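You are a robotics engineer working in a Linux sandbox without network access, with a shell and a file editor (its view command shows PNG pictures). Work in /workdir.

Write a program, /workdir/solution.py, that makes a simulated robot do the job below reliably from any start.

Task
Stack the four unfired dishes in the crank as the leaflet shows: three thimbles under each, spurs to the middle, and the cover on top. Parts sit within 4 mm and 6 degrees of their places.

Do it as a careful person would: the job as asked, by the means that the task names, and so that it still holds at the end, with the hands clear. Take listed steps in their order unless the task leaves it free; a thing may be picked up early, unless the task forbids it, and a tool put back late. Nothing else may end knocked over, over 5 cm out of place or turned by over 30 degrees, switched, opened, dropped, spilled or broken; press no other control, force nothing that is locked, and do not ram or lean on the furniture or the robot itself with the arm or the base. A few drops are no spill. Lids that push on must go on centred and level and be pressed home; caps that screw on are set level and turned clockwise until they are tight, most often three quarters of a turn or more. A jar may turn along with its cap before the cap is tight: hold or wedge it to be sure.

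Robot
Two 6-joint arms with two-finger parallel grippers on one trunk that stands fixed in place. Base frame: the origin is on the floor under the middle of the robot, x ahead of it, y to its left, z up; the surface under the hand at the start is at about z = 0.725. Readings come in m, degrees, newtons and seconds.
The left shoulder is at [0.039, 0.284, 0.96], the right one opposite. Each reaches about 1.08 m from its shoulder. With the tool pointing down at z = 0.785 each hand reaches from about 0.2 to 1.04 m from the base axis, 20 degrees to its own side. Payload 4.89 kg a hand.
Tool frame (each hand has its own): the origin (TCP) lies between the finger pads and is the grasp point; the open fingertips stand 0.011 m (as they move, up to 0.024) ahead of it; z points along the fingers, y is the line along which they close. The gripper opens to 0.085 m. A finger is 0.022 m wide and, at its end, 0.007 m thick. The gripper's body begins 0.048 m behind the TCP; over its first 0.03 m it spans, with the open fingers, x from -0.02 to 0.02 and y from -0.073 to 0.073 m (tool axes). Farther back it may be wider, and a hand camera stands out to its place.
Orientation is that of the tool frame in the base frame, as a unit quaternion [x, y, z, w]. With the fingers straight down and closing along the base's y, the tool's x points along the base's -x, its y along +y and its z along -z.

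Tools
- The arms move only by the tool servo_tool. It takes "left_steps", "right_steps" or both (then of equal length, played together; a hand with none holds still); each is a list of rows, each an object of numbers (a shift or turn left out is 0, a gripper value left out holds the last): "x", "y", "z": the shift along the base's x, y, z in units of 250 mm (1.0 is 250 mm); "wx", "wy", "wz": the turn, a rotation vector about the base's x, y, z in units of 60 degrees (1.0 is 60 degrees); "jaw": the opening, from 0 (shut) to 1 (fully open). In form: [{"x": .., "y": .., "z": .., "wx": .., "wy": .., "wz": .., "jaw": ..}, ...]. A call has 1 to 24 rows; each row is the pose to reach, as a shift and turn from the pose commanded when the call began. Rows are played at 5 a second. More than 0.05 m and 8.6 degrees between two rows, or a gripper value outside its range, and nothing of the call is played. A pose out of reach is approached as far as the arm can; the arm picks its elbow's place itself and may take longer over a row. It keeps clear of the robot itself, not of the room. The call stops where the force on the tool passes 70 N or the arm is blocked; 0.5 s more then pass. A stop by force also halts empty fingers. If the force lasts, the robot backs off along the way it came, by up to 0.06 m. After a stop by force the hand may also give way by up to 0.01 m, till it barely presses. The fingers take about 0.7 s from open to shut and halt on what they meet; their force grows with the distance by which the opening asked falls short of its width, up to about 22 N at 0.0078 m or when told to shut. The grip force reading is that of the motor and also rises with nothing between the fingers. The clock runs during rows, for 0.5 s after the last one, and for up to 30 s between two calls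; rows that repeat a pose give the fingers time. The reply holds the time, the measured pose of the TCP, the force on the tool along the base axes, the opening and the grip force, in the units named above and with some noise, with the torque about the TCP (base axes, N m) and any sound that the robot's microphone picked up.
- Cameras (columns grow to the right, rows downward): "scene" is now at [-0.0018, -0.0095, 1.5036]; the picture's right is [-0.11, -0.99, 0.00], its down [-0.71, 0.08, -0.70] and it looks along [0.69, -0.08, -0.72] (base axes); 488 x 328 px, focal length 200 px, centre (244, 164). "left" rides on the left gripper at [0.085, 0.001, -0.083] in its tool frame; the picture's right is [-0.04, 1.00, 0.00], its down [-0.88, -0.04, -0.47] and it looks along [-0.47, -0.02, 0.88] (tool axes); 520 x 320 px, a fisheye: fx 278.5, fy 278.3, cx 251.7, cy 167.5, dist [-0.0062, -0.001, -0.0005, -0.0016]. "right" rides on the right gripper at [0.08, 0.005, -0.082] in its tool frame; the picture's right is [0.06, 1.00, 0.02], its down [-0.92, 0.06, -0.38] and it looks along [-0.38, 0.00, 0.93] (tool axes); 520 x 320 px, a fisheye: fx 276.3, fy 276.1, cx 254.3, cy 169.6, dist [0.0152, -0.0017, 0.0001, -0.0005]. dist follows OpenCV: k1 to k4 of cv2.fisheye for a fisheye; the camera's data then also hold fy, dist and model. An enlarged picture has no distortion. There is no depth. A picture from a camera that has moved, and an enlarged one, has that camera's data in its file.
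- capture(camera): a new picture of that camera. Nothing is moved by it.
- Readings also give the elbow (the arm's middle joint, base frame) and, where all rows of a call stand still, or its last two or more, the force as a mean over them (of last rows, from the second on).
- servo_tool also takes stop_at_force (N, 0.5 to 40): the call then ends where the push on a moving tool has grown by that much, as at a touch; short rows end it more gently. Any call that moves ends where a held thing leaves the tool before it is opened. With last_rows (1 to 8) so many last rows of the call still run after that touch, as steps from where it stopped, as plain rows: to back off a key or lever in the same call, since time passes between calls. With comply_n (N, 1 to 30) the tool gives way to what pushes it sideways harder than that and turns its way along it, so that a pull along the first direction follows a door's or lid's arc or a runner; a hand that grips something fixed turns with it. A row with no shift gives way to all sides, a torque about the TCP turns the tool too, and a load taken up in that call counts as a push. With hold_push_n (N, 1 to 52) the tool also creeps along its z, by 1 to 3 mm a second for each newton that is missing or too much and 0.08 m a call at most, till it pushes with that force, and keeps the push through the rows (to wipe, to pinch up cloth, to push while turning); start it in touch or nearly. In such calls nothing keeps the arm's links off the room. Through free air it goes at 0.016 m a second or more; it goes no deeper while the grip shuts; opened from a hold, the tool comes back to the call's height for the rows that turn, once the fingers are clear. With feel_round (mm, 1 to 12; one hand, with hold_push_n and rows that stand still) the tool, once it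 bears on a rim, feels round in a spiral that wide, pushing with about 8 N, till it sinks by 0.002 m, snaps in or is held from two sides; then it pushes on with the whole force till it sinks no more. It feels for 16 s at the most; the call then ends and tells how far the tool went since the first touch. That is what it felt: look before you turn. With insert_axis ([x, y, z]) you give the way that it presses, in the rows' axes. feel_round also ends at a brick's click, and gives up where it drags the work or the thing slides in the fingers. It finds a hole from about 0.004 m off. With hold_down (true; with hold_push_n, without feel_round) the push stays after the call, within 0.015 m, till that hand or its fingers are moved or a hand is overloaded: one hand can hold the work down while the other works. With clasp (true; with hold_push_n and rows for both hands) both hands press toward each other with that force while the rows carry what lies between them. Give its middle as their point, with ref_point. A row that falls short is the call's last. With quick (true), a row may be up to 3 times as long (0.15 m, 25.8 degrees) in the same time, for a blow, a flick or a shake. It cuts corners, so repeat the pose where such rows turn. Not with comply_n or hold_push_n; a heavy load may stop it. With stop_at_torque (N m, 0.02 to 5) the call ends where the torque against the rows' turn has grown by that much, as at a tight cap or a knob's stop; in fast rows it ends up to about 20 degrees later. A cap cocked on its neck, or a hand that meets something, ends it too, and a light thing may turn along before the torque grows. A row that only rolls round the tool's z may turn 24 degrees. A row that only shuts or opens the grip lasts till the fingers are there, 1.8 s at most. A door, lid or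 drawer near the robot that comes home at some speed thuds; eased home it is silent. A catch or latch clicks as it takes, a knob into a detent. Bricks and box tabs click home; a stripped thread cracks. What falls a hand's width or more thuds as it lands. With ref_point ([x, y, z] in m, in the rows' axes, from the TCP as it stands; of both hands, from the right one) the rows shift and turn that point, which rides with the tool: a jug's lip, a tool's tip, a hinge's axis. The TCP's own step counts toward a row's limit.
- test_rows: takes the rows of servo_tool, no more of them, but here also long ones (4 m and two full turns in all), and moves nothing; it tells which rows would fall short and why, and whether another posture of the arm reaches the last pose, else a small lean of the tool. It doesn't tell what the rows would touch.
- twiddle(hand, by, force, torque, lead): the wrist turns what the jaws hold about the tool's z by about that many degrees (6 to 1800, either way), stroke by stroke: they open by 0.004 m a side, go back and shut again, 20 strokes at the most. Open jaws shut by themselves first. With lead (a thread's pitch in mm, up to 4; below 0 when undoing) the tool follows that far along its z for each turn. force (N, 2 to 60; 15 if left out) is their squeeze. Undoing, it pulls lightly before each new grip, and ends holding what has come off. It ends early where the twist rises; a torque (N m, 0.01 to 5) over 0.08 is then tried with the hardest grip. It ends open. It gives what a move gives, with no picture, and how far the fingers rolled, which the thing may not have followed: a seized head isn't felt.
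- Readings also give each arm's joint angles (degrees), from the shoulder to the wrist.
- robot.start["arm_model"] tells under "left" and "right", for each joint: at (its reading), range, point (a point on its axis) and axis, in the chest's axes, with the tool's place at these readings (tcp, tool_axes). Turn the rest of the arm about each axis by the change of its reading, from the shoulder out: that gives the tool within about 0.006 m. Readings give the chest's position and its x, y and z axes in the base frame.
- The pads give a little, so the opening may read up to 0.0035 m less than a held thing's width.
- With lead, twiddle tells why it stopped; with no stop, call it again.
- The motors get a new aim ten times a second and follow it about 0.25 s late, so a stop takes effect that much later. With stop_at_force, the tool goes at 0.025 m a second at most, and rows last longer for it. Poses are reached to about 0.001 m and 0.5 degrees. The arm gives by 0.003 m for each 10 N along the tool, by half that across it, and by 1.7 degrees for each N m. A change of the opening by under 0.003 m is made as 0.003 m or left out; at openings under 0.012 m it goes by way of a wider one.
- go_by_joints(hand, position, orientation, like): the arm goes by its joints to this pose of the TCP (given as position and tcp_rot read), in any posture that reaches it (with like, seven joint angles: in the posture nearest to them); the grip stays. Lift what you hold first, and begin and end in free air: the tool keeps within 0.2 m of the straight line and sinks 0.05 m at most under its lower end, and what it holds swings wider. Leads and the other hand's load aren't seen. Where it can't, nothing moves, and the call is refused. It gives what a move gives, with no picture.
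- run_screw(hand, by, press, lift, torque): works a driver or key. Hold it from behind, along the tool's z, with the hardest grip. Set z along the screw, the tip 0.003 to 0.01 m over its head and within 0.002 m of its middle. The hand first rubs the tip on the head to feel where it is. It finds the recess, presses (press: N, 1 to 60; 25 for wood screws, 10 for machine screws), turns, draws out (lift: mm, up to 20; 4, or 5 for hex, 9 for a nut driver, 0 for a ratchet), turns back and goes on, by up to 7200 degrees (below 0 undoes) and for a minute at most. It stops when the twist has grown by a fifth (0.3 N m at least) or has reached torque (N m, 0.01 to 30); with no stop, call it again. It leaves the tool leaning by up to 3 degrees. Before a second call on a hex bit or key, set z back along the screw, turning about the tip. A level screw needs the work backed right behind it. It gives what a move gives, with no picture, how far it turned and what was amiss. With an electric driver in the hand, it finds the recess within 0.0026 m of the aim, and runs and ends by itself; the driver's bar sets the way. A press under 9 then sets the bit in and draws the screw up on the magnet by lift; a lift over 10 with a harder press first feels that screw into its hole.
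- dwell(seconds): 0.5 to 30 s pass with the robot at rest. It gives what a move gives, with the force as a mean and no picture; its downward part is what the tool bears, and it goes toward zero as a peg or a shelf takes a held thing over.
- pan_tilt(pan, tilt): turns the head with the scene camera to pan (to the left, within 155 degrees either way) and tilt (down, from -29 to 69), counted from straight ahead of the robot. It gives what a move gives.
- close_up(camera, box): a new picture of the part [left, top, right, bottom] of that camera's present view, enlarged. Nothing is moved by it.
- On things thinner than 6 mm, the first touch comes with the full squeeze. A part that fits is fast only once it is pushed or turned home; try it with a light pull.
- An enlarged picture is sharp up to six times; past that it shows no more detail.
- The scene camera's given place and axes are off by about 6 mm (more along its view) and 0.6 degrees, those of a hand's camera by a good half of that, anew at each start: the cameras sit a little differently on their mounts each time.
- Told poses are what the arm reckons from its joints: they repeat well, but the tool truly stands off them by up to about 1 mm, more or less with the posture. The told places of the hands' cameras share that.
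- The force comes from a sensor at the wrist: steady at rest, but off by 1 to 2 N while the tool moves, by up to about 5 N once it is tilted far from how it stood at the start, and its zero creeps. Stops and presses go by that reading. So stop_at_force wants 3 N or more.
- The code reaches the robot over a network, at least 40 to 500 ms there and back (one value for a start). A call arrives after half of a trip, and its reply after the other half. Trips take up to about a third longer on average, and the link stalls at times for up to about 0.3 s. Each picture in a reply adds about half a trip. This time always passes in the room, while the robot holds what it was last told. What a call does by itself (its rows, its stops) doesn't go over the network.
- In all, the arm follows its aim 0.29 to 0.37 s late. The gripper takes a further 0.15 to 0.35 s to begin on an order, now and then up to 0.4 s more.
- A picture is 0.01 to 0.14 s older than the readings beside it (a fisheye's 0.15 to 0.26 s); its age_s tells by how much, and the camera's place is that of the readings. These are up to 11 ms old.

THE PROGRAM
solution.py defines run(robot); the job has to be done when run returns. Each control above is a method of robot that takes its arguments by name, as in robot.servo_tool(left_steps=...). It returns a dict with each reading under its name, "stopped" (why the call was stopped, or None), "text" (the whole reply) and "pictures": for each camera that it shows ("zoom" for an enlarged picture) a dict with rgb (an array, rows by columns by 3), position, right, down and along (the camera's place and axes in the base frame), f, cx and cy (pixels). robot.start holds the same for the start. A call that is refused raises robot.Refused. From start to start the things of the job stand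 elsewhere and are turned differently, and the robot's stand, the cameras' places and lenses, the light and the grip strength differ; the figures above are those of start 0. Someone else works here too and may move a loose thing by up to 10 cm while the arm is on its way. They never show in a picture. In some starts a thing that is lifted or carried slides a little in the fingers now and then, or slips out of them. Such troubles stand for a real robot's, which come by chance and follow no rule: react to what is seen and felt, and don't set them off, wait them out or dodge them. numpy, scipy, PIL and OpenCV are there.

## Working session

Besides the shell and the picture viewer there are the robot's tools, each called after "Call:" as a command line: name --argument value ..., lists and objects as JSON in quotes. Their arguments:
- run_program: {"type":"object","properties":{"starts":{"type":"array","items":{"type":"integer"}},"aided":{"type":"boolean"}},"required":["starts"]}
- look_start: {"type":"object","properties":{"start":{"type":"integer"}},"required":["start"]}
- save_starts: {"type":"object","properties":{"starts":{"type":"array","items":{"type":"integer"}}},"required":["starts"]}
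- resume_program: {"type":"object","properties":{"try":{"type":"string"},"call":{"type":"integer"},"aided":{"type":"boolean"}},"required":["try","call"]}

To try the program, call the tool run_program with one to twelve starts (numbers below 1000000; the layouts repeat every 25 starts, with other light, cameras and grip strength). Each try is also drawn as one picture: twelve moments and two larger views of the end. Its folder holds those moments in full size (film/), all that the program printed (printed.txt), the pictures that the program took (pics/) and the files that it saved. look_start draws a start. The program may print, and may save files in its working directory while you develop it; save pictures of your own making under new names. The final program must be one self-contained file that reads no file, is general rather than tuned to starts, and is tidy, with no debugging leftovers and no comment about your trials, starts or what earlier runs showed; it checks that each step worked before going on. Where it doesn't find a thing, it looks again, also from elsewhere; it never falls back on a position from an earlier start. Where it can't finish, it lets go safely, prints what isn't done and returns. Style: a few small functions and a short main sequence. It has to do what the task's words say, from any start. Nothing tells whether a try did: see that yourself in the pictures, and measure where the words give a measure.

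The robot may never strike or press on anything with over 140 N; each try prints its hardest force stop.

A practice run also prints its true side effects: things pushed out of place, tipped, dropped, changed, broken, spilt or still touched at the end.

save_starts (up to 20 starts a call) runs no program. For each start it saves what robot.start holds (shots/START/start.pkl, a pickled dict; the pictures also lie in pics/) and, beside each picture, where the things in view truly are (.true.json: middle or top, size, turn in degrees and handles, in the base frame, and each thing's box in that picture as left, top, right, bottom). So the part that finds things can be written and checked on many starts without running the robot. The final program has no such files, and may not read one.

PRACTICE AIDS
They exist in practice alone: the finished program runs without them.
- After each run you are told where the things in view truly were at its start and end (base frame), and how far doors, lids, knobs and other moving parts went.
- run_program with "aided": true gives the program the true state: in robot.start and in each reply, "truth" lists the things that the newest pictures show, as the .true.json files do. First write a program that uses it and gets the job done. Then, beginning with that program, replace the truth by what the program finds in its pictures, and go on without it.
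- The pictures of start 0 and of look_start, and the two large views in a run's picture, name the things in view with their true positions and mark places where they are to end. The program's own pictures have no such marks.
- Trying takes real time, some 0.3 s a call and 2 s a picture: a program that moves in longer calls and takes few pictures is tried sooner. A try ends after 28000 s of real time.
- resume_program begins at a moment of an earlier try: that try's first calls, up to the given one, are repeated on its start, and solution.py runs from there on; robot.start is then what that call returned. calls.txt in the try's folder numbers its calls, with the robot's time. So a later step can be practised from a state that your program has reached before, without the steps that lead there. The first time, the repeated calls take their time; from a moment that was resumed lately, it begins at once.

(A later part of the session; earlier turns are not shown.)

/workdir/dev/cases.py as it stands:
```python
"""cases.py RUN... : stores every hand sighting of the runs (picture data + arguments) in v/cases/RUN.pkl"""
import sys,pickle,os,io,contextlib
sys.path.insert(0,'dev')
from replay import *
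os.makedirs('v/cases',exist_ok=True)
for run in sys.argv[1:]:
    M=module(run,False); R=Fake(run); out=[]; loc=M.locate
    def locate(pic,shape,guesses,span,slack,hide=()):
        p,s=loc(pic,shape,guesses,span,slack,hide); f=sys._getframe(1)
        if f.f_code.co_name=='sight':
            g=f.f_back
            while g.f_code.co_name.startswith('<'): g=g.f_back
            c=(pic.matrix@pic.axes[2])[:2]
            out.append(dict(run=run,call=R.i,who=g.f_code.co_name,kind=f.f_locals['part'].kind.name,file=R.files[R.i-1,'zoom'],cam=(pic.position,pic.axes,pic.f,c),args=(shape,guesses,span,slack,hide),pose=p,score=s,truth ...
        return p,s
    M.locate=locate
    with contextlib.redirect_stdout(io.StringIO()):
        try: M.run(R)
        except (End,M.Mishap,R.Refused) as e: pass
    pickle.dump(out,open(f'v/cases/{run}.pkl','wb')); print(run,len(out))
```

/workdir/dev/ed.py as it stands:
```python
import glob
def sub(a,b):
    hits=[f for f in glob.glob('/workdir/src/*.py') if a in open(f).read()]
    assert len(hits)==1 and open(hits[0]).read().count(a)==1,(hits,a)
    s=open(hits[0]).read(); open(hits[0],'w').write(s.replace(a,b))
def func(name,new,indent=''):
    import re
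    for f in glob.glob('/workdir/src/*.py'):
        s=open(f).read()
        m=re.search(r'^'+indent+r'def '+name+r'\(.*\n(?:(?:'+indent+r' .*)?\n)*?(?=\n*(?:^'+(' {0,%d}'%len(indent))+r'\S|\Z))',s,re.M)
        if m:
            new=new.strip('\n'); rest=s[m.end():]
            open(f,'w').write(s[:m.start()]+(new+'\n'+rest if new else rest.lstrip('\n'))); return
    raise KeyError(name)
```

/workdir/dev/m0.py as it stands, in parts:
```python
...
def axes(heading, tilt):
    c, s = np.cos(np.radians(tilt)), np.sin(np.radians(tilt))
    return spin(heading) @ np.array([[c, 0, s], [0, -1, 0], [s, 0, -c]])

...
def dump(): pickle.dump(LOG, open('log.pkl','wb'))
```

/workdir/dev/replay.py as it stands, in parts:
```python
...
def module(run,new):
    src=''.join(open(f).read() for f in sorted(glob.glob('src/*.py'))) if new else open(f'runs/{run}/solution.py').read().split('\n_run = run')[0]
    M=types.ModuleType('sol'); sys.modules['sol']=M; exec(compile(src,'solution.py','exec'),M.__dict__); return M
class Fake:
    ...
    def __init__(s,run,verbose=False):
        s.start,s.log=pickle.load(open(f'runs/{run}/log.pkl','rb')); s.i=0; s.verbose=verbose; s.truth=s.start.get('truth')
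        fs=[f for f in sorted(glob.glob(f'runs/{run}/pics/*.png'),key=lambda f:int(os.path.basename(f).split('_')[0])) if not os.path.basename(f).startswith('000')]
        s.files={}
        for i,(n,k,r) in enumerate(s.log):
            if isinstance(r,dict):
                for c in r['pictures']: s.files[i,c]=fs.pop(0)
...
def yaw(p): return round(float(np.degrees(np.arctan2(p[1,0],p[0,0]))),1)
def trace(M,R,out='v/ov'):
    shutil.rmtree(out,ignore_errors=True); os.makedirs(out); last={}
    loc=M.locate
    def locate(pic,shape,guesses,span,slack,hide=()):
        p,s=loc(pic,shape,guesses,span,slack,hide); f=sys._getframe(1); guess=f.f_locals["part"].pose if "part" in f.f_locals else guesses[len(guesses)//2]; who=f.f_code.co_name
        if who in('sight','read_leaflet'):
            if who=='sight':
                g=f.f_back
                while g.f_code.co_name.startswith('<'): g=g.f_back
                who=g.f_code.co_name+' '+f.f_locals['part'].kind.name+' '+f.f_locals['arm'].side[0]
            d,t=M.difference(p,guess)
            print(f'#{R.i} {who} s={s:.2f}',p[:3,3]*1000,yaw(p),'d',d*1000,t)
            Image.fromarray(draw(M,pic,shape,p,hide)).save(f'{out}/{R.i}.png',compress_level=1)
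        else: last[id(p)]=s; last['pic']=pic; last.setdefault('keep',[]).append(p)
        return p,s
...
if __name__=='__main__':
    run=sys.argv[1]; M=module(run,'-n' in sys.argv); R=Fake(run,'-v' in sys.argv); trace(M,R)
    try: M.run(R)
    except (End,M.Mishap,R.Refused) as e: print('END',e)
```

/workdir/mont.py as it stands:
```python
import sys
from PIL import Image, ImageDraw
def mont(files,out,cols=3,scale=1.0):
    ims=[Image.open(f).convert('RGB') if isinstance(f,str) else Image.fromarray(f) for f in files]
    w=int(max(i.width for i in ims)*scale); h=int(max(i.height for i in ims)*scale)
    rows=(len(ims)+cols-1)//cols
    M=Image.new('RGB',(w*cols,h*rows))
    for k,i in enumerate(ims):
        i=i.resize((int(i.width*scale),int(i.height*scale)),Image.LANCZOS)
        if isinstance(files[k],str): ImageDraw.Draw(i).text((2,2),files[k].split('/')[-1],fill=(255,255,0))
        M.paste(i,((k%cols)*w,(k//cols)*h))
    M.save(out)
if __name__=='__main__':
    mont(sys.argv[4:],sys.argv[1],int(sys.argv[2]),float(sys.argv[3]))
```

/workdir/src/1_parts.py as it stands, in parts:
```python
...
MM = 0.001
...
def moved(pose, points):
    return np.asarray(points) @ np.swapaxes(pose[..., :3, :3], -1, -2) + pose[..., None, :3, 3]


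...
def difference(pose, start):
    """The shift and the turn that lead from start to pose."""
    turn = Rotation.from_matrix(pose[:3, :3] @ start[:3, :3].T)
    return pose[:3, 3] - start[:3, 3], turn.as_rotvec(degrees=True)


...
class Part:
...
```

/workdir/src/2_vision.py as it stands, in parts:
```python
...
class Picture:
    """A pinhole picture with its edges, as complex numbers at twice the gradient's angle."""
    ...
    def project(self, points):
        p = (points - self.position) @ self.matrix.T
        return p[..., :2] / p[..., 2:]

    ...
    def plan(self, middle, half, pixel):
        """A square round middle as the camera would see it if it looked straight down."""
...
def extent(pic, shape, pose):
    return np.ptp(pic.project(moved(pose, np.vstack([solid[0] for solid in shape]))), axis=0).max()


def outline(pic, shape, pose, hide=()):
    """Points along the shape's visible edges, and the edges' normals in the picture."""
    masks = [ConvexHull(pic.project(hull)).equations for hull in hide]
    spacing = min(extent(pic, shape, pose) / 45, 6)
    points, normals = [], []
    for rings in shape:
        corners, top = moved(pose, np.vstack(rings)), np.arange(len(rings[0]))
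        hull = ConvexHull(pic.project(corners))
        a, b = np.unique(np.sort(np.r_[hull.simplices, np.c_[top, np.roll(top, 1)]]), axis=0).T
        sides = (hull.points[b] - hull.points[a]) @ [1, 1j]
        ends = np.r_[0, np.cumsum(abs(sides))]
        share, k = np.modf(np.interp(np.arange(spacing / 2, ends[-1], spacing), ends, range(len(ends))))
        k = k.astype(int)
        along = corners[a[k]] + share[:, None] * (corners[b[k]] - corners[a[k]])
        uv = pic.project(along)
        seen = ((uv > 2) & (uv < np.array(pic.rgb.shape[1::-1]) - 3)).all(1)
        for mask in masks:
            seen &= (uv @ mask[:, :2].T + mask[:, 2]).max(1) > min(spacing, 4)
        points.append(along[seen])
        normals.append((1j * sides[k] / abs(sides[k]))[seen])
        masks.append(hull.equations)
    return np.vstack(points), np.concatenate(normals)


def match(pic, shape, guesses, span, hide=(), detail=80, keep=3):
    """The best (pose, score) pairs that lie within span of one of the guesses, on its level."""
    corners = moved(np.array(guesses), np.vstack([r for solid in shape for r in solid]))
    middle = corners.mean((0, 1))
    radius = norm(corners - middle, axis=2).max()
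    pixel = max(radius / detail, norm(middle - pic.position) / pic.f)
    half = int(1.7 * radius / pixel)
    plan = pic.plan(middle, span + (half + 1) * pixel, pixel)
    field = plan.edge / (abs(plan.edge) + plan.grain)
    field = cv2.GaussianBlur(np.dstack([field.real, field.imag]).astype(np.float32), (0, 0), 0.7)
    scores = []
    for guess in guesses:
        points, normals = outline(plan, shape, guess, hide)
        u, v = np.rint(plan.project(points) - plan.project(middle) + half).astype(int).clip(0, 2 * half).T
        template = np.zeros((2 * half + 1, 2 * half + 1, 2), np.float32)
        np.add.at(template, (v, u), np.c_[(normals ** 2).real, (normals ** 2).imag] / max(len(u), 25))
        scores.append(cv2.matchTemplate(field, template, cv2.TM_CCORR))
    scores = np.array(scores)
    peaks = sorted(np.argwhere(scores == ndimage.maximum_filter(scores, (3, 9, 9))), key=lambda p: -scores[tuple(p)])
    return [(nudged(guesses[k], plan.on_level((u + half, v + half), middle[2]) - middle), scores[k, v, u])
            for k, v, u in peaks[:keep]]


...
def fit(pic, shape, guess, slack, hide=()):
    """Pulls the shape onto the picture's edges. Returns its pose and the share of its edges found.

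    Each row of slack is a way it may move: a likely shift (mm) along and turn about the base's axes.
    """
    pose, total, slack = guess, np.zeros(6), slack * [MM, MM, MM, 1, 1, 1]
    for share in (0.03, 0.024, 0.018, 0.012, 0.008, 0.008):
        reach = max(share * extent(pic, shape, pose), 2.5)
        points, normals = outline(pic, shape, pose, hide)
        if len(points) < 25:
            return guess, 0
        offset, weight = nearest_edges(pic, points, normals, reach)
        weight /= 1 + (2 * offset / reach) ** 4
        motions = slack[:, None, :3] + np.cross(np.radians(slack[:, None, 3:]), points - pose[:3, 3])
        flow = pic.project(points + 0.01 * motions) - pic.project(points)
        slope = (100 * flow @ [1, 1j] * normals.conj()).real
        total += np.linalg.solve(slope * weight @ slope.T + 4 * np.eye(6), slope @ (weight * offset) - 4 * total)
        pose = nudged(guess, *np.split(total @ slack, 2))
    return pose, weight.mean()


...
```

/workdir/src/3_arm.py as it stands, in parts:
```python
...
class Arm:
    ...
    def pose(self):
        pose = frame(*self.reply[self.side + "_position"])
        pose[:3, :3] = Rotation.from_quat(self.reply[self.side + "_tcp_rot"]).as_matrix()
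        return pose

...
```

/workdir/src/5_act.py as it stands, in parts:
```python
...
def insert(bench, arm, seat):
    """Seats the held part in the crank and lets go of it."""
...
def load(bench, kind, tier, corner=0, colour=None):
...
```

Call:
run_program --starts '[0,8]' --aided true

```text
start 0: the program ran to its end; ended at 1369 s after 573 calls; force stops 0; side effects: none; picture: runs/018_start0/film.png
truly, at the start (base frame, m): crank base middle [0.885, -0.045, 0.736], turned -98.0 degrees; kiln thimble middle [0.743, 0.292, 0.745], turned 29.0 degrees; kiln thimble middle [0.647, -0.206, 0.745], turned 61.0 degrees; kiln thimble middle [0.659, 0.307, 0.745], turned 138.0 degrees; unfired dish middle [0.856, -0.267, 0.735], turned 152.0 degrees; kiln thimble middle [0.741, -0.379, 0.745], turned -63.0 degrees; kiln thimble middle [0.682, 0.214, 0.745], turned 69.0 degrees; kiln thimble middle [0.746, -0.323, 0.745], turned -176.0 degrees; unfired dish middle [0.775, 0.13, 0.735], turned -131.0 degrees; kiln thimble middle [0.65, 0.134, 0.745], turned 22.0 degrees; kiln thimble middle [0.704, -0.43, 0.745], turned 176.0 degrees; kiln thimble middle [0.629, 0.071, 0.745], turned 67.0 degrees; unfired dish middle [0.985, 0.31, 0.735], turned 25.0 degrees; kiln thimble middle [0.65, -0.333, 0.745], turned -163.0 degrees; kiln thimble middle [0.869, 0.125, 0.745], turned -120.0 degrees; kiln thimble middle [0.768, -0.236, 0.745], turned 126.0 degrees
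truly, at the end (base frame, m): crank base middle [0.885, -0.045, 0.736], turned -98.0 degrees; kiln thimble middle [0.85, 0.005, 0.847], turned -68.0 degrees; kiln thimble middle [0.837, -0.085, 0.758], turned 51.0 degrees; kiln thimble middle [0.837, -0.086, 0.847], turned 54.0 degrees; unfired dish middle [0.87, -0.043, 0.754], turned 172.0 degrees; kiln thimble middle [0.85, 0.006, 0.758], turned -68.0 degrees; kiln thimble middle [0.85, 0.006, 0.788], turned -69.0 degrees; kiln thimble middle [0.923, -0.051, 0.788], turned 172.0 degrees; unfired dish middle [0.87, -0.043, 0.784], turned -143.0 degrees; kiln thimble middle [0.837, -0.085, 0.788], turned 53.0 degrees; kiln thimble middle [0.923, -0.051, 0.817], turned 172.0 degrees; kiln thimble middle [0.85, 0.006, 0.817], turned -68.0 degrees; unfired dish middle [0.871, -0.044, 0.814], turned 2.0 degrees; kiln thimble middle [0.923, -0.052, 0.847], turned 172.0 degrees; kiln thimble middle [0.923, -0.051, 0.758], turned 172.0 degrees; kiln thimble middle [0.837, -0.086, 0.817], turned 52.0 degrees
the right hand did not get there: stopped in row 3 (right hand): the held thing left the tool; the commanded pose is now the measured one; looking again
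the thimble has slipped; looking again
the right hand did not get there: stopped in row 5 (right hand): the held thing left the tool; the commanded pose is now the measured one; looking again

start 8: the program ran to its end; ended at 754 s after 366 calls; force stops 0; side effects: none; picture: runs/018_start8/film.png
truly, at the start (base frame, m): crank base middle [0.817, 0.11, 0.728], turned 78.0 degrees; kiln thimble middle [0.652, 0.3, 0.736], turned -92.0 degrees; kiln thimble middle [0.82, -0.03, 0.736], turned -149.0 degrees; kiln thimble middle [0.614, 0.185, 0.736], turned -179.0 degrees; unfired dish middle [0.864, -0.3, 0.726], turned -91.0 degrees; kiln thimble middle [0.736, -0.136, 0.736], turned 96.0 degrees; kiln thimble middle [0.584, 0.239, 0.736], turned -36.0 degrees; kiln thimble middle [0.697, -0.222, 0.736], turned 107.0 degrees; unfired dish middle [0.967, -0.148, 0.726], turned 31.0 degrees; kiln thimble middle [0.657, 0.201, 0.736], turned 130.0 degrees; kiln thimble middle [0.889, -0.072, 0.736], turned -168.0 degrees; kiln thimble middle [0.924, 0.404, 0.736], turned 98.0 degrees; unfired dish middle [0.831, 0.421, 0.726], turned -152.0 degrees; kiln thimble middle [0.832, -0.091, 0.736], turned -122.0 degrees; kiln thimble middle [0.717, 0.225, 0.736], turned 20.0 degrees; kiln thimble middle [0.778, -0.12, 0.736], turned -56.0 degrees
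truly, at the end (base frame, m): crank base middle [0.817, 0.11, 0.728], turned 78.0 degrees; kiln thimble middle [0.709, 0.274, 0.726], turned -130.0 degrees; kiln thimble middle [0.867, 0.146, 0.749], turned -132.0 degrees; kiln thimble middle [0.614, 0.185, 0.736], turned -179.0 degrees; unfired dish middle [0.832, 0.108, 0.746], turned -57.0 degrees; kiln thimble middle [0.736, -0.136, 0.736], turned 96.0 degrees; kiln thimble middle [0.867, 0.145, 0.779], turned -132.0 degrees; kiln thimble middle [0.697, -0.222, 0.736], turned 107.0 degrees; unfired dish middle [0.967, -0.148, 0.726], turned 31.0 degrees; kiln thimble middle [0.657, 0.201, 0.736], turned 130.0 degrees; kiln thimble middle [0.848, 0.056, 0.779], turned 108.0 degrees; kiln thimble middle [0.848, 0.056, 0.749], turned 108.0 degrees; unfired dish middle [0.831, 0.421, 0.726], turned -152.0 degrees; kiln thimble middle [0.78, 0.117, 0.749], turned -11.0 degrees; kiln thimble middle [0.717, 0.225, 0.736], turned 21.0 degrees; kiln thimble middle [0.778, -0.12, 0.736], turned -56.0 degrees
the thimble has slipped; looking again
the thimble has slipped; looking again
the left hand did not get there: stopped in row 8 (left hand): the held thing left the tool; the commanded pose is now the measured one; looking again
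the thimble has slipped; looking again
no hand can get at the thimble; looking again
no hand can get at the thimble; looking again
no hand can get at the thimble; looking again
no hand can get at the thimble; looking again
no hand can get at the thimble; looking again
no hand can get at the thimble; looking again
no hand can get at the thimble; looking again
EXC Mishap('gave up') ['run:953', 'load:943']
```

```bash
cd /workdir; ls runs | tail -3
```

```text
017_start0
018_start0
018_start8
```

View /workdir/runs/018_start0/film.png

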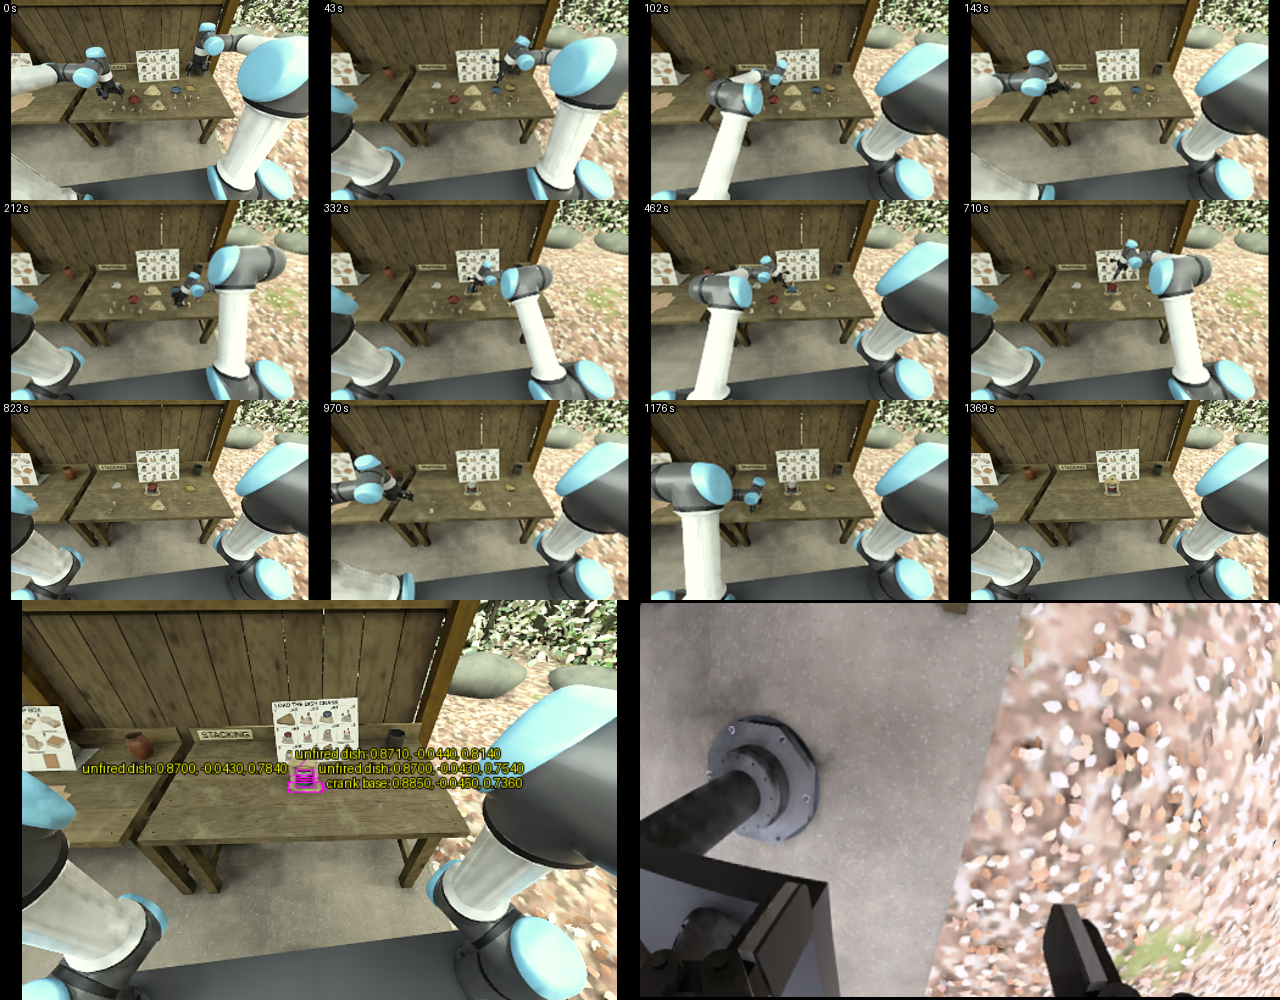

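```bash
cd /workdir && sed -i "s#def trace(M,R,out='v/ov'):#def trace(M,R,out):#; s#trace(M,R)\$#trace(M,R,'v/ov/'+run)#" dev/replay.py && rm -rf v/ov; mkdir -p v/log; (python3 dev/replay.py 018_start0 > v/log/018_start0.txt & python3 dev/replay.py 018_start8 > v/log/018_start8.txt; wait); grep -E "==|lower|!!|survey|size" v/log/018_start8.txt | cut -c1-150 | head -40
```

```text
size 0.9723 height 0.7167
#36 survey None b0.59 d0.82 d0.81 d0.80 c0.79 d0.67 t0.79 t0.77 t0.77 t0.77 t0.76 t0.74 t0.74 t0.74 t0.72 t0.72 t0.68 t0.67
== #39 n=0 thimble left cost 5.1 final True rel -146.2 lean 25 head -49.0->-38.3 goal [850.   49.4 729.3] 107.9
  lower -0.0 F [-0.2, -0.1, 3.1] w 0.0228
== #58 n=1 thimble left cost 4.7 final True rel 45.0 lean 25 head -104.5->-87.1 goal [871.5 150.  729.3] -132.1
  lower 0.1 F [-1.1, -0.2, 3.4] w 0.0231
== #78 n=2 thimble left cost 5.5 final True rel 135.0 lean 25 head 12.2->122.9 goal [773.6 118.3 729.3] -12.1
!! #90 MISHAP the thimble has slipped
#106 survey None b0.59 d0.82 d0.81 d0.79 c0.78 d0.68 t0.79 t0.78 t0.77 t0.76 t0.75 t0.74 t0.73 t0.71 t0.71 t0.67
== #109 n=2 thimble left cost 5.5 final True rel 135.0 lean 25 head 12.5->122.9 goal [773.6 118.3 729.3] -12.1
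!! #121 MISHAP the thimble has slipped
#137 survey None b0.59 d0.81 d0.81 d0.79 c0.79 d0.69 t0.81 t0.77 t0.77 t0.76 t0.76 t0.73 t0.73 t0.73 t0.71 t0.67
== #140 n=2 thimble left cost 5.5 final True rel 135.0 lean 25 head 12.1->122.9 goal [773.6 118.3 729.3] -12.1
  lower -0.3 F [-0.4, -0.3, 0.0] w 0.0231
== #173 n=3 dish right cost 4.1 final True rel -60.0 lean 25 head -60.1->-27.1 goal [831.7 105.9 736.1] 32.9
  lower 0.6 F [1.7, -0.4, 1.4] w 0.0063
== #199 n=4 thimble right cost 6.5 final True rel -135.0 lean 25 head 56.6->-27.1 goal [850.   49.4 758.5] 107.9
  lower -0.1 F [1.0, -0.2, -1.2] w 0.0231
== #230 n=5 thimble left cost 4.9 final True rel 33.8 lean 25 head -58.9->-98.3 goal [871.5 150.  758.5] -132.1
!! #236 MISHAP the left hand did not get there: stopped in row 8 (left hand): the held thing left the tool; the commanded pose is now the measured one
#250 survey None b0.59 d0.81 c0.80 d0.78 d0.68 t0.80 t0.79 t0.78 t0.77 t0.75 t0.73 t0.72 t0.62
== #253 n=5 thimble left cost 5.3 final True rel 180.0 lean 25 head 143.7->47.9 goal [871.5 150.  758.5] -132.1
  lower 0.1 F [-1.5, -1.0, 1.8] w 0.0231
== #273 n=6 thimble left cost 4.7 final True rel -135.0 lean 25 head -115.5->-147.1 goal [773.6 118.3 758.5] -12.1
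!! #287 MISHAP the thimble has slipped
#303 survey None b0.59 d0.81 d0.80 c0.79 d0.69 t0.81 t0.77 t0.74 t0.74 t0.72 t0.66 t0.57
!! #303 MISHAP no hand can get at the thimble
#312 survey None b0.59 d0.81 d0.79 c0.79 d0.68 t0.81 t0.77 t0.74 t0.73 t0.72 t0.67 t0.56
!! #312 MISHAP no hand can get at the thimble
#321 survey None b0.59 d0.82 d0.79 c0.79 d0.68 t0.81 t0.77 t0.73 t0.73 t0.72 t0.66 t0.56
!! #321 MISHAP no hand can get at the thimble
#330 survey None b0.59 d0.81 d0.79 c0.79 d0.68 t0.81 t0.77 t0.75 t0.74 t0.73 t0.67 t0.56
!! #330 MISHAP no hand can get at the thimble
#339 survey None b0.59 d0.81 d0.79 c0.79 d0.69 t0.80 t0.76 t0.74 t0.73 t0.72 t0.67 t0.57
!! #339 MISHAP no hand can get at the thimble
#348 survey None b0.59 d0.81 c0.79 d0.79 d0.68 t0.80 t0.76 t0.74 t0.73 t0.72 t0.66 t0.57
!! #348 MISHAP no hand can get at the thimble
#357 survey None b0.59 d0.81 c0.79 d0.79 d0.67 t0.81 t0.76 t0.74 t0.74 t0.72 t0.66 t0.57
!! #357 MISHAP no hand can get at the thimble
#366 survey None b0.59 d0.81 d0.79 c0.79 d0.69 t0.80 t0.77 t0.74 t0.74 t0.72 t0.67 t0.57
```

```bash
cd /workdir && cat > dev/held.py <<'EOF'
"""held.py RUN... : what happened to held things (from the logged truth)"""
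import sys,pickle,numpy as np
from scipy.spatial.transform import Rotation as Ro
np.set_printoptions(precision=1,suppress=True)
for run in sys.argv[1:]:
    s,l=pickle.load(open(f'runs/{run}/log.pkl','rb')); held=None; n=0; prev=s['truth']
    for i,(name,k,r) in enumerate(l):
        if name!='servo_tool' or isinstance(r,str): continue
        h='left' if 'left_steps' in k else 'right'; rows=k[h+'_steps']; p=np.array(r[h+'_position']); R=Ro.from_quat(r[h+'_tcp_rot']).as_matrix()
        T=r.get('truth') or []
        def near(q):
            t=min(T,key=lambda t:np.linalg.norm(t['centre']-q)); return t,np.linalg.norm(t['centre']-q)
        if rows[0].get('jaw')==0:
            t,d=near(p); n+=1
            held=dict(i=i,t0=r['time_s'],rel=R.T@(t['centre']-p),tilt=t['tilt'],name=t['name'] if d<0.06 else None,w=r[h+'_gripper_width'],z=p[2],p=p)
        elif rows[0].get('jaw'): held=None
        elif held:
            t,d=near(p+R@held['rel']); w=r[h+'_gripper_width']; gone='left the tool' in (r['stopped'] or '') or w<0.002
            if gone or abs(w-held['w'])>0.0004 or (held['name'] and (d>0.0022 or abs(t['tilt']-held['tilt'])>3)):
                print(run,f"#{i+1} pick{n} {held['name']} +{r['time_s']-held['t0']:.1f}s call+{i-held['i']} up {1000*(p[2]-held['z']):.0f} away {1000*np.linalg.norm((p-held['p'])[:2]):.0f}",'GONE' if gone else '', 'shift',(t['centre']-p-R@held['rel'])*1000,'tilt',held['tilt'],t['tilt'],'w',held['w'],w)
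                held.update(rel=R.T@(t['centre']-p),tilt=t['tilt'],w=w)
            if gone: held=None
    print(run,n,'picks')
EOF
python3 dev/held.py 018_start0 018_start8; grep -B1 "has slipped" v/log/018_start*.txt | grep check_hold; python3 mont.py v/m.png 4 0.75 v/ov/018_start8/{85,90,121,287}.png
```

```text
018_start0 #114 pick4 unfired dish +4.1s call+2 up 68 away 44 GONE shift [ 22.6 -74.2 -68.1] tilt 0 0 w 0.0071 0.0
018_start0 #238 pick9 unfired dish +5.8s call+2 up 97 away 159  shift [ 0.5  1.  -1.5] tilt 0 1 w 0.0071 0.0067
018_start0 #290 pick11 kiln thimble +14.1s call+6 up 98 away 220  shift [ 0.7 -0.5 -0.9] tilt 0 1 w 0.0235 0.0231
018_start0 #418 pick16 kiln thimble +1.7s call+1 up 48 away 2 GONE shift [  7.8  -3.2 -47.8] tilt 0 0 w 0.0235 0.0
018_start0 #489 pick19 kiln thimble +8.1s call+2 up 128 away 410  shift [ 0.9 -0.3 -1. ] tilt 0 1 w 0.0235 0.0231
018_start0 22 picks
018_start8 #87 pick3 kiln thimble +10.0s call+5 up 39 away 206  shift [2.3 0.8 0.5] tilt 0 0 w 0.0231 0.0231
018_start8 #156 pick5 kiln thimble +21.6s call+12 up 42 away 207  shift [1.8 1.4 0.5] tilt 0 2 w 0.0231 0.0231
018_start8 #189 pick6 unfired dish +22.4s call+12 up 20 away 390  shift [-0.1  0.9 -1.3] tilt 0 0 w 0.0069 0.0063
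018_start8 #236 pick8 kiln thimble +4.6s call+2 up 68 away 156 GONE shift [-71.2  -6.5 -67.6] tilt 0 0 w 0.0228 0.0
018_start8 #282 pick10 kiln thimble +8.1s call+5 up 70 away 125  shift [ 0.2 -0.2  0.3] tilt 1 10 w 0.0231 0.0231
018_start8 #286 pick10 kiln thimble +16.3s call+9 up 72 away 131  shift [-0.1  0.1 -0.5] tilt 10 2 w 0.0231 0.0231
018_start8 10 picks
v/log/018_start0.txt-#336 check_hold thimble l s=0.40 [825.5 -39.3 817.6] 51.8 d [-1.2  7.4 -3.9] [10.9  1.2  0.3]
v/log/018_start8.txt-#90 check_hold thimble l s=0.46 [777.5 112.9 738.7] -11.8 d [ 3.3 -4.7 -3.2] [-7.8 -5.7  0. ]
v/log/018_start8.txt-#121 check_hold thimble l s=0.48 [775.8 115.1 738.9] -11.8 d [ 1.8 -3.  -2.9] [-3.6 -1.7 -0.1]
v/log/018_start8.txt-#287 check_hold thimble l s=0.48 [815.9 146.3 785. ] -12.4 d [4.7 3.4 0.9] [  7.4 -10.9   0.6]
```

View /workdir/v/m.png

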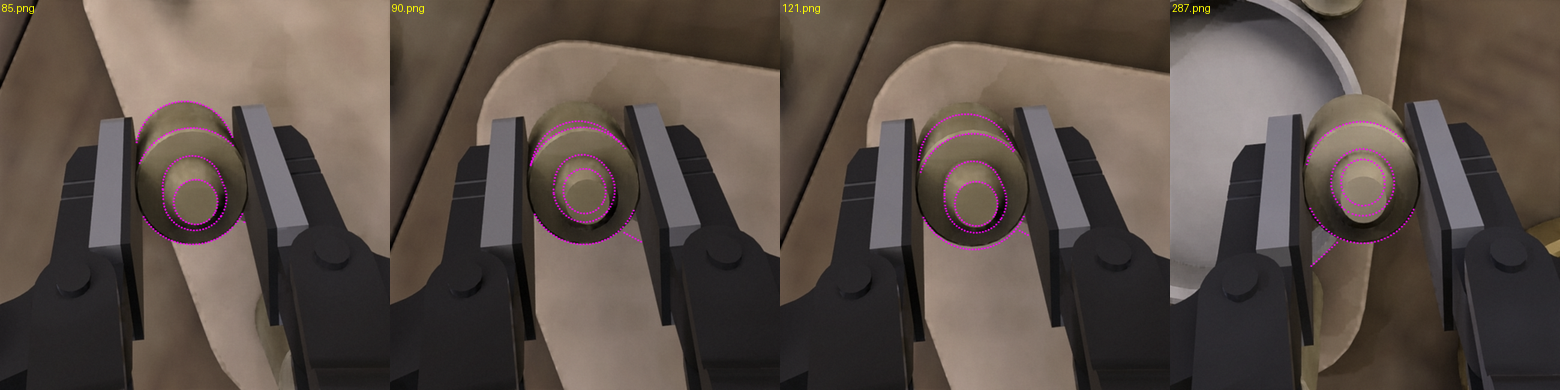

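```bash
cd /workdir && python3 - <<'EOF'
s=open('/workdir/dev/replay.py').read()
s=s.replace("""            d,t=M.difference(p,guess)
""","""                R.cases.append(dict(call=R.i,who=g.f_code.co_name,kind=f.f_locals['part'].kind.name,size=f.f_locals['part'].size,file=R.files[R.i-1,'zoom'],cam=(pic.position,pic.axes,pic.f,(pic.matrix@pic.axes[2])[:2]),args=(shape,guesses,span,slack,hide),pose=p,score=s,truth=R.truth,prior=guess,tool=f.f_locals['arm'].pose))
            d,t=M.difference(p,guess)
""").replace("s.i=0; s.verbose","s.i=0; s.cases=[]; s.verbose").replace("as e: print('END',e)","as e: print('END',e)\n    if '-n' not in sys.argv: pickle.dump(R.cases,open(f'v/cases/{run}.pkl','wb'))")
open('/workdir/dev/replay.py','w').write(s)
EOF
rm dev/cases.py; (python3 dev/replay.py 018_start0 > v/log/018_start0.txt & python3 dev/replay.py 018_start8 > v/log/018_start8.txt; wait); sed -n '/== #78/,/#90 MISHAP/p;/== #273/,/#287 MISHAP/p' v/log/018_start8.txt
cat > /tmp/t.py <<'EOF'
import sys,pickle,functools
sys.path.insert(0,'dev')
from replay import *
M=module(None,True)
np.set_printoptions(precision=1)
for run,calls in (('018_start8',(90,121,287)),('018_start0',(336,))):
  for c in pickle.load(open(f'v/cases/{run}.pkl','rb')):
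    if c['call'] in calls:
        pic=M.Picture(np.array(Image.open(c['file']).convert('RGB')),*c['cam']); shape,guesses,span,slack,hide=c['args']
        p,s=M.fit(pic,shape,c['prior'],slack,hide); print(c['call'],'prior %.2f'%s,M.difference(p,c['prior'])[0]*1000,M.difference(p,c['prior'])[1])
        for g,m in M.match(pic,shape,guesses,span,hide,keep=8):
            p,s=M.fit(pic,shape,g,slack,hide); d=M.difference(p,c['prior']); print('   %.2f %.2f'%(m,s),d[0]*1000,d[1])
EOF
python3 /tmp/t.py
```

```text
== #78 n=2 thimble left cost 5.5 final True rel 135.0 lean 25 head 12.2->122.9 goal [773.6 118.3 729.3] -12.1
#80 pick thimble l s=0.84 [835.1 -86.3 717. ] -122.6 d [0.  0.3 0. ] [0.  0.  0.1]
#85 check_hold thimble l s=0.84 [797.7  80.2 754.6] -11.6 d [-0.3 -0.2 -0.1] [0.  0.3 0.2]
#86 take_aim base l s=0.93 [832.1 105.4 716.7] -72.0 d [ 0.4 -0.5 -0. ] [0.  0.  0.1]
#90 check_hold thimble l s=0.46 [777.5 112.9 738.7] -11.8 d [ 3.3 -4.7 -3.2] [-7.8 -5.7  0. ]
!! #90 MISHAP the thimble has slipped
== #273 n=6 thimble left cost 4.7 final True rel -135.0 lean 25 head -115.5->-147.1 goal [773.6 118.3 758.5] -12.1
#275 pick thimble l s=0.82 [711.4 222.1 716.8] 19.3 d [ 0.  -0.   0.1] [ 0.   0.  -0.2]
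#280 check_hold thimble l s=0.48 [815.9 145.6 781. ] -11.3 d [ 4.9  3.5 -3.1] [ 5.4 -8.   0.9]
#281 take_aim thimble l s=0.69 [773.7 118.  729.1] -12.7 d [-0.4 -1.2  0.4] [0. 0. 0.]
#285 check_hold thimble l s=0.55 [770.4 115.7 770.6] -12.5 d [-3.  -1.9 -1.4] [-4.6  6.8  0.1]
#287 check_hold thimble l s=0.48 [815.9 146.3 785. ] -12.4 d [4.7 3.4 0.9] [  7.4 -10.9   0.6]
!! #287 MISHAP the thimble has slipped
90 prior 0.77 [ 0.1  0.2 -0. ] [0.2 0.  0.1]
   0.61 0.46 [ 3.7 -5.3 -3.4] [-8.9 -6.3 -0.2]
   0.61 0.46 [ 3.3 -4.7 -3.2] [-7.8 -5.7  0. ]
   0.60 0.46 [ 3.4 -4.9 -3.5] [-8.1 -5.8 -0.1]
   0.60 0.48 [ 2.  -2.6 -2.6] [-3.1 -2.1 -0. ]
   0.59 0.45 [ 2.3 -3.  -5.4] [-3.1 -1.6 -0.2]
   0.58 0.63 [ 0.3 -0.2 -2.7] [ 1.3  0.9 -0.5]
   0.58 0.77 [ 0.1  0.2 -0. ] [0.2 0.  0.1]
   0.57 0.43 [ 3.2 -3.9 -6.5] [-4.6 -3.1  0. ]
121 prior 0.78 [-0.1  0.1  0.2] [0.2 0.1 0. ]
   0.61 0.48 [ 1.8 -3.  -2.8] [-3.6 -1.8 -0.1]
   0.61 0.40 [ 3.7 -6.4 -2. ] [-11.5  -6.4  -0.1]
   0.60 0.46 [ 4.  -6.3 -3.4] [-10.6  -7.2  -0. ]
   0.60 0.35 [ 2.9 -3.8 -6.9] [-3.1 -1.7  0. ]
   0.59 0.46 [ 3.2 -4.2 -6.3] [-4.5 -3.8  0.1]
   0.59 0.43 [ 2.9 -5.1 -3.3] [-8.3 -5.1 -0.2]
   0.58 0.47 [ 2.1 -3.2 -1.5] [-4.3 -2.7  0. ]
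   0.58 0.78 [-0.1  0.1  0.2] [0.2 0.1 0. ]
287 prior 0.59 [-0.4 -0.4  0.7] [-0.4  0.4  0.1]
   0.62 0.48 [4.7 3.4 0.9] [  7.4 -10.9   0.6]
   0.61 0.47 [4.2 2.6 0.8] [ 5.8 -9.7 -0.4]
   0.58 0.45 [ 4.6  2.4 -0.1] [  5.7 -10.1  -0.9]
   0.55 0.40 [-1.6 -0.9 -1.5] [-0.6  2.3 -0.2]
   0.55 0.41 [-1.2 -1.   1.7] [-0.6  0.4 -0. ]
   0.54 0.45 [-1.3 -0.6 -6. ] [-1.8  3.5  0. ]
   0.54 0.43 [ 4.5  2.8 -1.3] [ 5.8 -9.8 -0.6]
   0.53 0.47 [ 3.4  2.  -2.2] [ 3.6 -6.1  0.5]
336 prior 0.80 [-0.1  0.4  0.2] [ 0.  -0.3  0. ]
   0.61 0.41 [-1.2  7.4 -4. ] [10.8  1.2  0.3]
   0.61 0.40 [-1.5  7.9 -3.9] [11.9  1.8  0.6]
   0.61 0.40 [-1.7  9.8 -3.8] [15.5  2.3  0.1]
   0.60 0.42 [-1.4  9.9 -4.3] [15.4  1.9 -0.4]
   0.58 0.80 [-0.1  0.4  0.2] [-0.  -0.2  0. ]
   0.57 0.80 [-0.2  0.4  0.2] [-0.  -0.2  0. ]
   0.57 0.35 [-1.2  8.3 -4.6] [12.3  1.4 -0.3]
   0.57 0.40 [-1.7  9.8 -3.5] [15.7  2.2  0.3]
```

```bash
cd /workdir && cat > /tmp/e.py <<'EOF'
import sys; sys.path.insert(0,'dev')
from ed import *
sub("    spacing = min(extent(pic, shape, pose) / 45, 6)\n","")
sub("np.arange(spacing / 2, ends[-1], spacing)","np.arange(1, ends[-1], 2)")
sub("> min(spacing, 4)","> margin")
sub("    points, normals = [], []\n    for rings in shape:","    margin = 0.6 + 0.4 * MM * pic.f / norm(pose[:3, 3] - pic.position)\n    points, normals = [], []\n    for rings in shape:")
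sub("/ max(len(u), 25))","/ np.sqrt(len(u) + 1))")
func('extent','')
sub("max(share * extent(pic, shape, pose), 2.5)","max(share * extent, 2.5)")
sub("    for share in (0.03,","    extent = np.ptp(pic.project(moved(pose, np.vstack([solid[0] for solid in shape]))), axis=0).max()\n    for share in (0.03,")
EOF
python3 /tmp/e.py; cat > dev/ev.py <<'EOF'
"""ev.py RUN... : refits stored hand sightings with the present code, against the truth"""
import sys,pickle,functools
sys.path.insert(0,'dev')
from replay import *
M=module(None,True)
np.set_printoptions(precision=2)
K={k.name:k for k in (M.BASE,M.COVER,M.DISH,M.THIMBLE)}
def err(c,p):
    mid={'thimble':(6.65,0,20),'dish':(0,0,10)}.get(c['kind'])
    if not mid or not c['truth']: return None
    q=M.moved(p,[np.array(mid)*c['size']*1e-3])[0]; t=min(c['truth'],key=lambda t:np.linalg.norm(t['centre']-q))
    d=(q-t['centre'])*1000
    if np.linalg.norm(d)>20 or c['kind'] not in t['name']: return None
    return np.r_[np.hypot(*d[:2]),abs(d[2]),abs((yaw(p)-t['yaw']+180)%360-180)*(c['kind']=='thimble'),abs(np.degrees(np.arccos(min(p[2,2],1)))-t['tilt'])]
S={};E={};t0=time.time()
for run in sys.argv[1:]:
    for c in pickle.load(open(f'v/cases/{run}.pkl','rb')):
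        if c['kind'] not in K: continue
        pic=M.Picture(np.array(Image.open(c['file']).convert('RGB')),*c['cam'])
        p,s=M.locate(pic,M.Part(K[c['kind']],None,c['size']).shape,*c['args'][1:]); e=err(c,p); key=c['kind']+' '+c['who']
        if s>0: S.setdefault(key,[]).append(s)
        if e is not None and s>K[c['kind']].sure: E.setdefault(key,[]).append(e)
        if 0<s<0.58 or (s>0 and e is not None and (e>[2.2,2.5,3,2.5]).any()): print(run,c['call'],key,'%.2f'%s,e)
for k in sorted(S): print('%-20s'%k,len(S[k]),np.percentile(S[k],[0,50]),np.max(E[k],0) if k in E else '')
print(time.time()-t0)
EOF
(python3 dev/ev.py 018_start0 > /tmp/a.txt & python3 dev/ev.py 018_start8 > /tmp/b.txt; wait); cat /tmp/a.txt /tmp/b.txt
```

```text
018_start0 293 thimble check_hold 0.62 [0.19 1.01 5.1  1.12]
018_start0 295 thimble check_hold 0.55 [1.78 3.9  5.7  1.66]
018_start0 300 thimble check_hold 0.70 [1.15 1.26 5.1  0.19]
018_start0 490 thimble check_hold 0.64 [1.04 1.58 7.   0.17]
018_start0 495 thimble check_hold 0.62 [0.72 0.37 7.   1.33]
018_start0 550 thimble inspect 0.76 [0.61 1.61 3.2  0.68]
base find_base       2 [0.86 0.87] 
base take_aim        3 [0.92 0.95] 
cover check_hold     2 [0.89 0.9 ] 
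cover inspect        1 [0.95 0.95] 
cover look_at        1 [0.93 0.93] 
cover pick           1 [0.91 0.91] 
dish check_hold      8 [0.87 0.89] [0.85 1.42 0.   0.58]
dish inspect         4 [0.96 0.96] [0.97 1.67 0.   0.61]
dish look_at         5 [0.97 0.98] [0.58 1.47 0.   0.  ]
dish pick            5 [0.94 0.96] [0.88 1.3  0.   0.  ]
thimble check_hold   33 [0.55 0.75] [1.78 3.9  7.   1.66]
thimble inspect      38 [0.6  0.76] [1.33 1.91 3.2  0.87]
thimble look_at      16 [0.72 0.83] [1.   1.67 0.7  0.22]
thimble pick         16 [0.72 0.81] [1.14 1.76 0.8  0.22]
thimble take_aim     23 [0.65 0.74] [1.58 1.87 2.2  0.87]
66.83608531951904
018_start8 90 thimble check_hold 0.49 [2.91 3.   0.1  3.76]
018_start8 121 thimble check_hold 0.47 [3.3  2.01 0.4  5.15]
018_start8 152 thimble check_hold 0.48 [3.61 4.77 0.2  2.62]
018_start8 154 thimble check_hold 0.68 [1.17 3.72 0.7  1.46]
018_start8 159 thimble check_hold 0.67 [1.48 3.18 1.4  1.54]
018_start8 207 thimble check_hold 0.52 [0.93 3.67 1.   0.86]
018_start8 285 thimble check_hold 0.54 [0.89 4.67 0.6  2.14]
018_start8 287 thimble check_hold 0.48 [2.68 3.19 2.4  8.81]
base find_base       2 [0.88 0.89] 
base take_aim        6 [0.93 0.94] 
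dish check_hold      2 [0.82 0.84] [0.75 0.88 0.   0.49]
dish inspect         1 [0.95 0.95] [0.28 0.75 0.   0.23]
dish look_at         1 [0.98 0.98] [0.26 0.01 0.   0.  ]
dish pick            1 [0.97 0.97] [0.31 0.29 0.   0.  ]
thimble check_hold   21 [0.47 0.69] [3.61 4.77 2.4  8.81]
thimble inspect      11 [0.59 0.76] [1.16 1.09 1.9  0.4 ]
thimble look_at      9 [0.81 0.86] [1.25 0.49 0.9  0.  ]
thimble pick         9 [0.72 0.84] [1.23 0.61 0.9  0.  ]
thimble take_aim     6 [0.62 0.67] [1.   0.56 1.9  0.38]
32.39975690841675
```

```bash
cd /workdir && cat > /tmp/t.py <<'EOF'
import sys,pickle,functools
sys.path.insert(0,'dev')
from replay import *
src=''.join(open(f).read() for f in sorted(glob.glob('src/*.py')))
old="    field = plan.edge / (abs(plan.edge) + plan.grain)\n"
V={'now':old,
'dil5':"    field = plan.edge / (ndimage.maximum_filter(abs(plan.edge), 5) + plan.grain)\n",
'ridge':"    e = abs(plan.edge); r = np.maximum(e - cv2.GaussianBlur(e, (0, 0), 2), 0)\n    field = plan.edge / (e + 1e-9) * r / (r + plan.grain + 0.2 * e)\n",
'ridge3':"    e = abs(plan.edge); r = np.maximum(e - cv2.medianBlur(e, 5), 0)\n    field = plan.edge / (e + 1e-9) * r / (r + plan.grain + 0.2 * e)\n",
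'med':"    e = abs(plan.edge)\n    field = plan.edge / (e + plan.grain + 4 * ndimage.grey_opening(e, 5))\n",
}
cs=[c for run in ('018_start8','018_start0') for c in pickle.load(open(f'v/cases/{run}.pkl','rb')) if c['kind']=='thimble' and c['who']=='check_hold'][:32]
for c in cs: c['im']=np.array(Image.open(c['file']).convert('RGB'))
for name in sys.argv[1:]:
    M=types.ModuleType('sol'); sys.modules['sol']=M; exec(src.replace(old,V[name]),M.__dict__); out=[]
    for c in cs:
        pic=M.Picture(c['im'],*c['cam']); shape,guesses,span,slack,hide=c['args']
        out.append([M.fit(pic,shape,g,slack,hide)[1] for g,m in M.match(pic,shape,guesses,span,hide,keep=8)])
    out=np.maximum.accumulate(np.array(out),1); np.set_printoptions(precision=3)
    print(name,'mean',out.mean(0)[[0,2,7]],'min',out.min(0)[[0,2,7]])
EOF
(python3 /tmp/t.py now dil5 med > /tmp/a.txt & python3 /tmp/t.py ridge ridge3 > /tmp/b.txt; wait); cat /tmp/a.txt /tmp/b.txt
```

```text
now mean [0.657 0.719 0.753] min [0.389 0.471 0.485]
dil5 mean [0.719 0.754 0.758] min [0.468 0.496 0.587]
med mean [0.71  0.74  0.756] min [0.485 0.515 0.54 ]
ridge mean [0.748 0.758 0.758] min [0.575 0.587 0.6  ]
ridge3 mean [0.725 0.758 0.758] min [0.527 0.587 0.599]
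```

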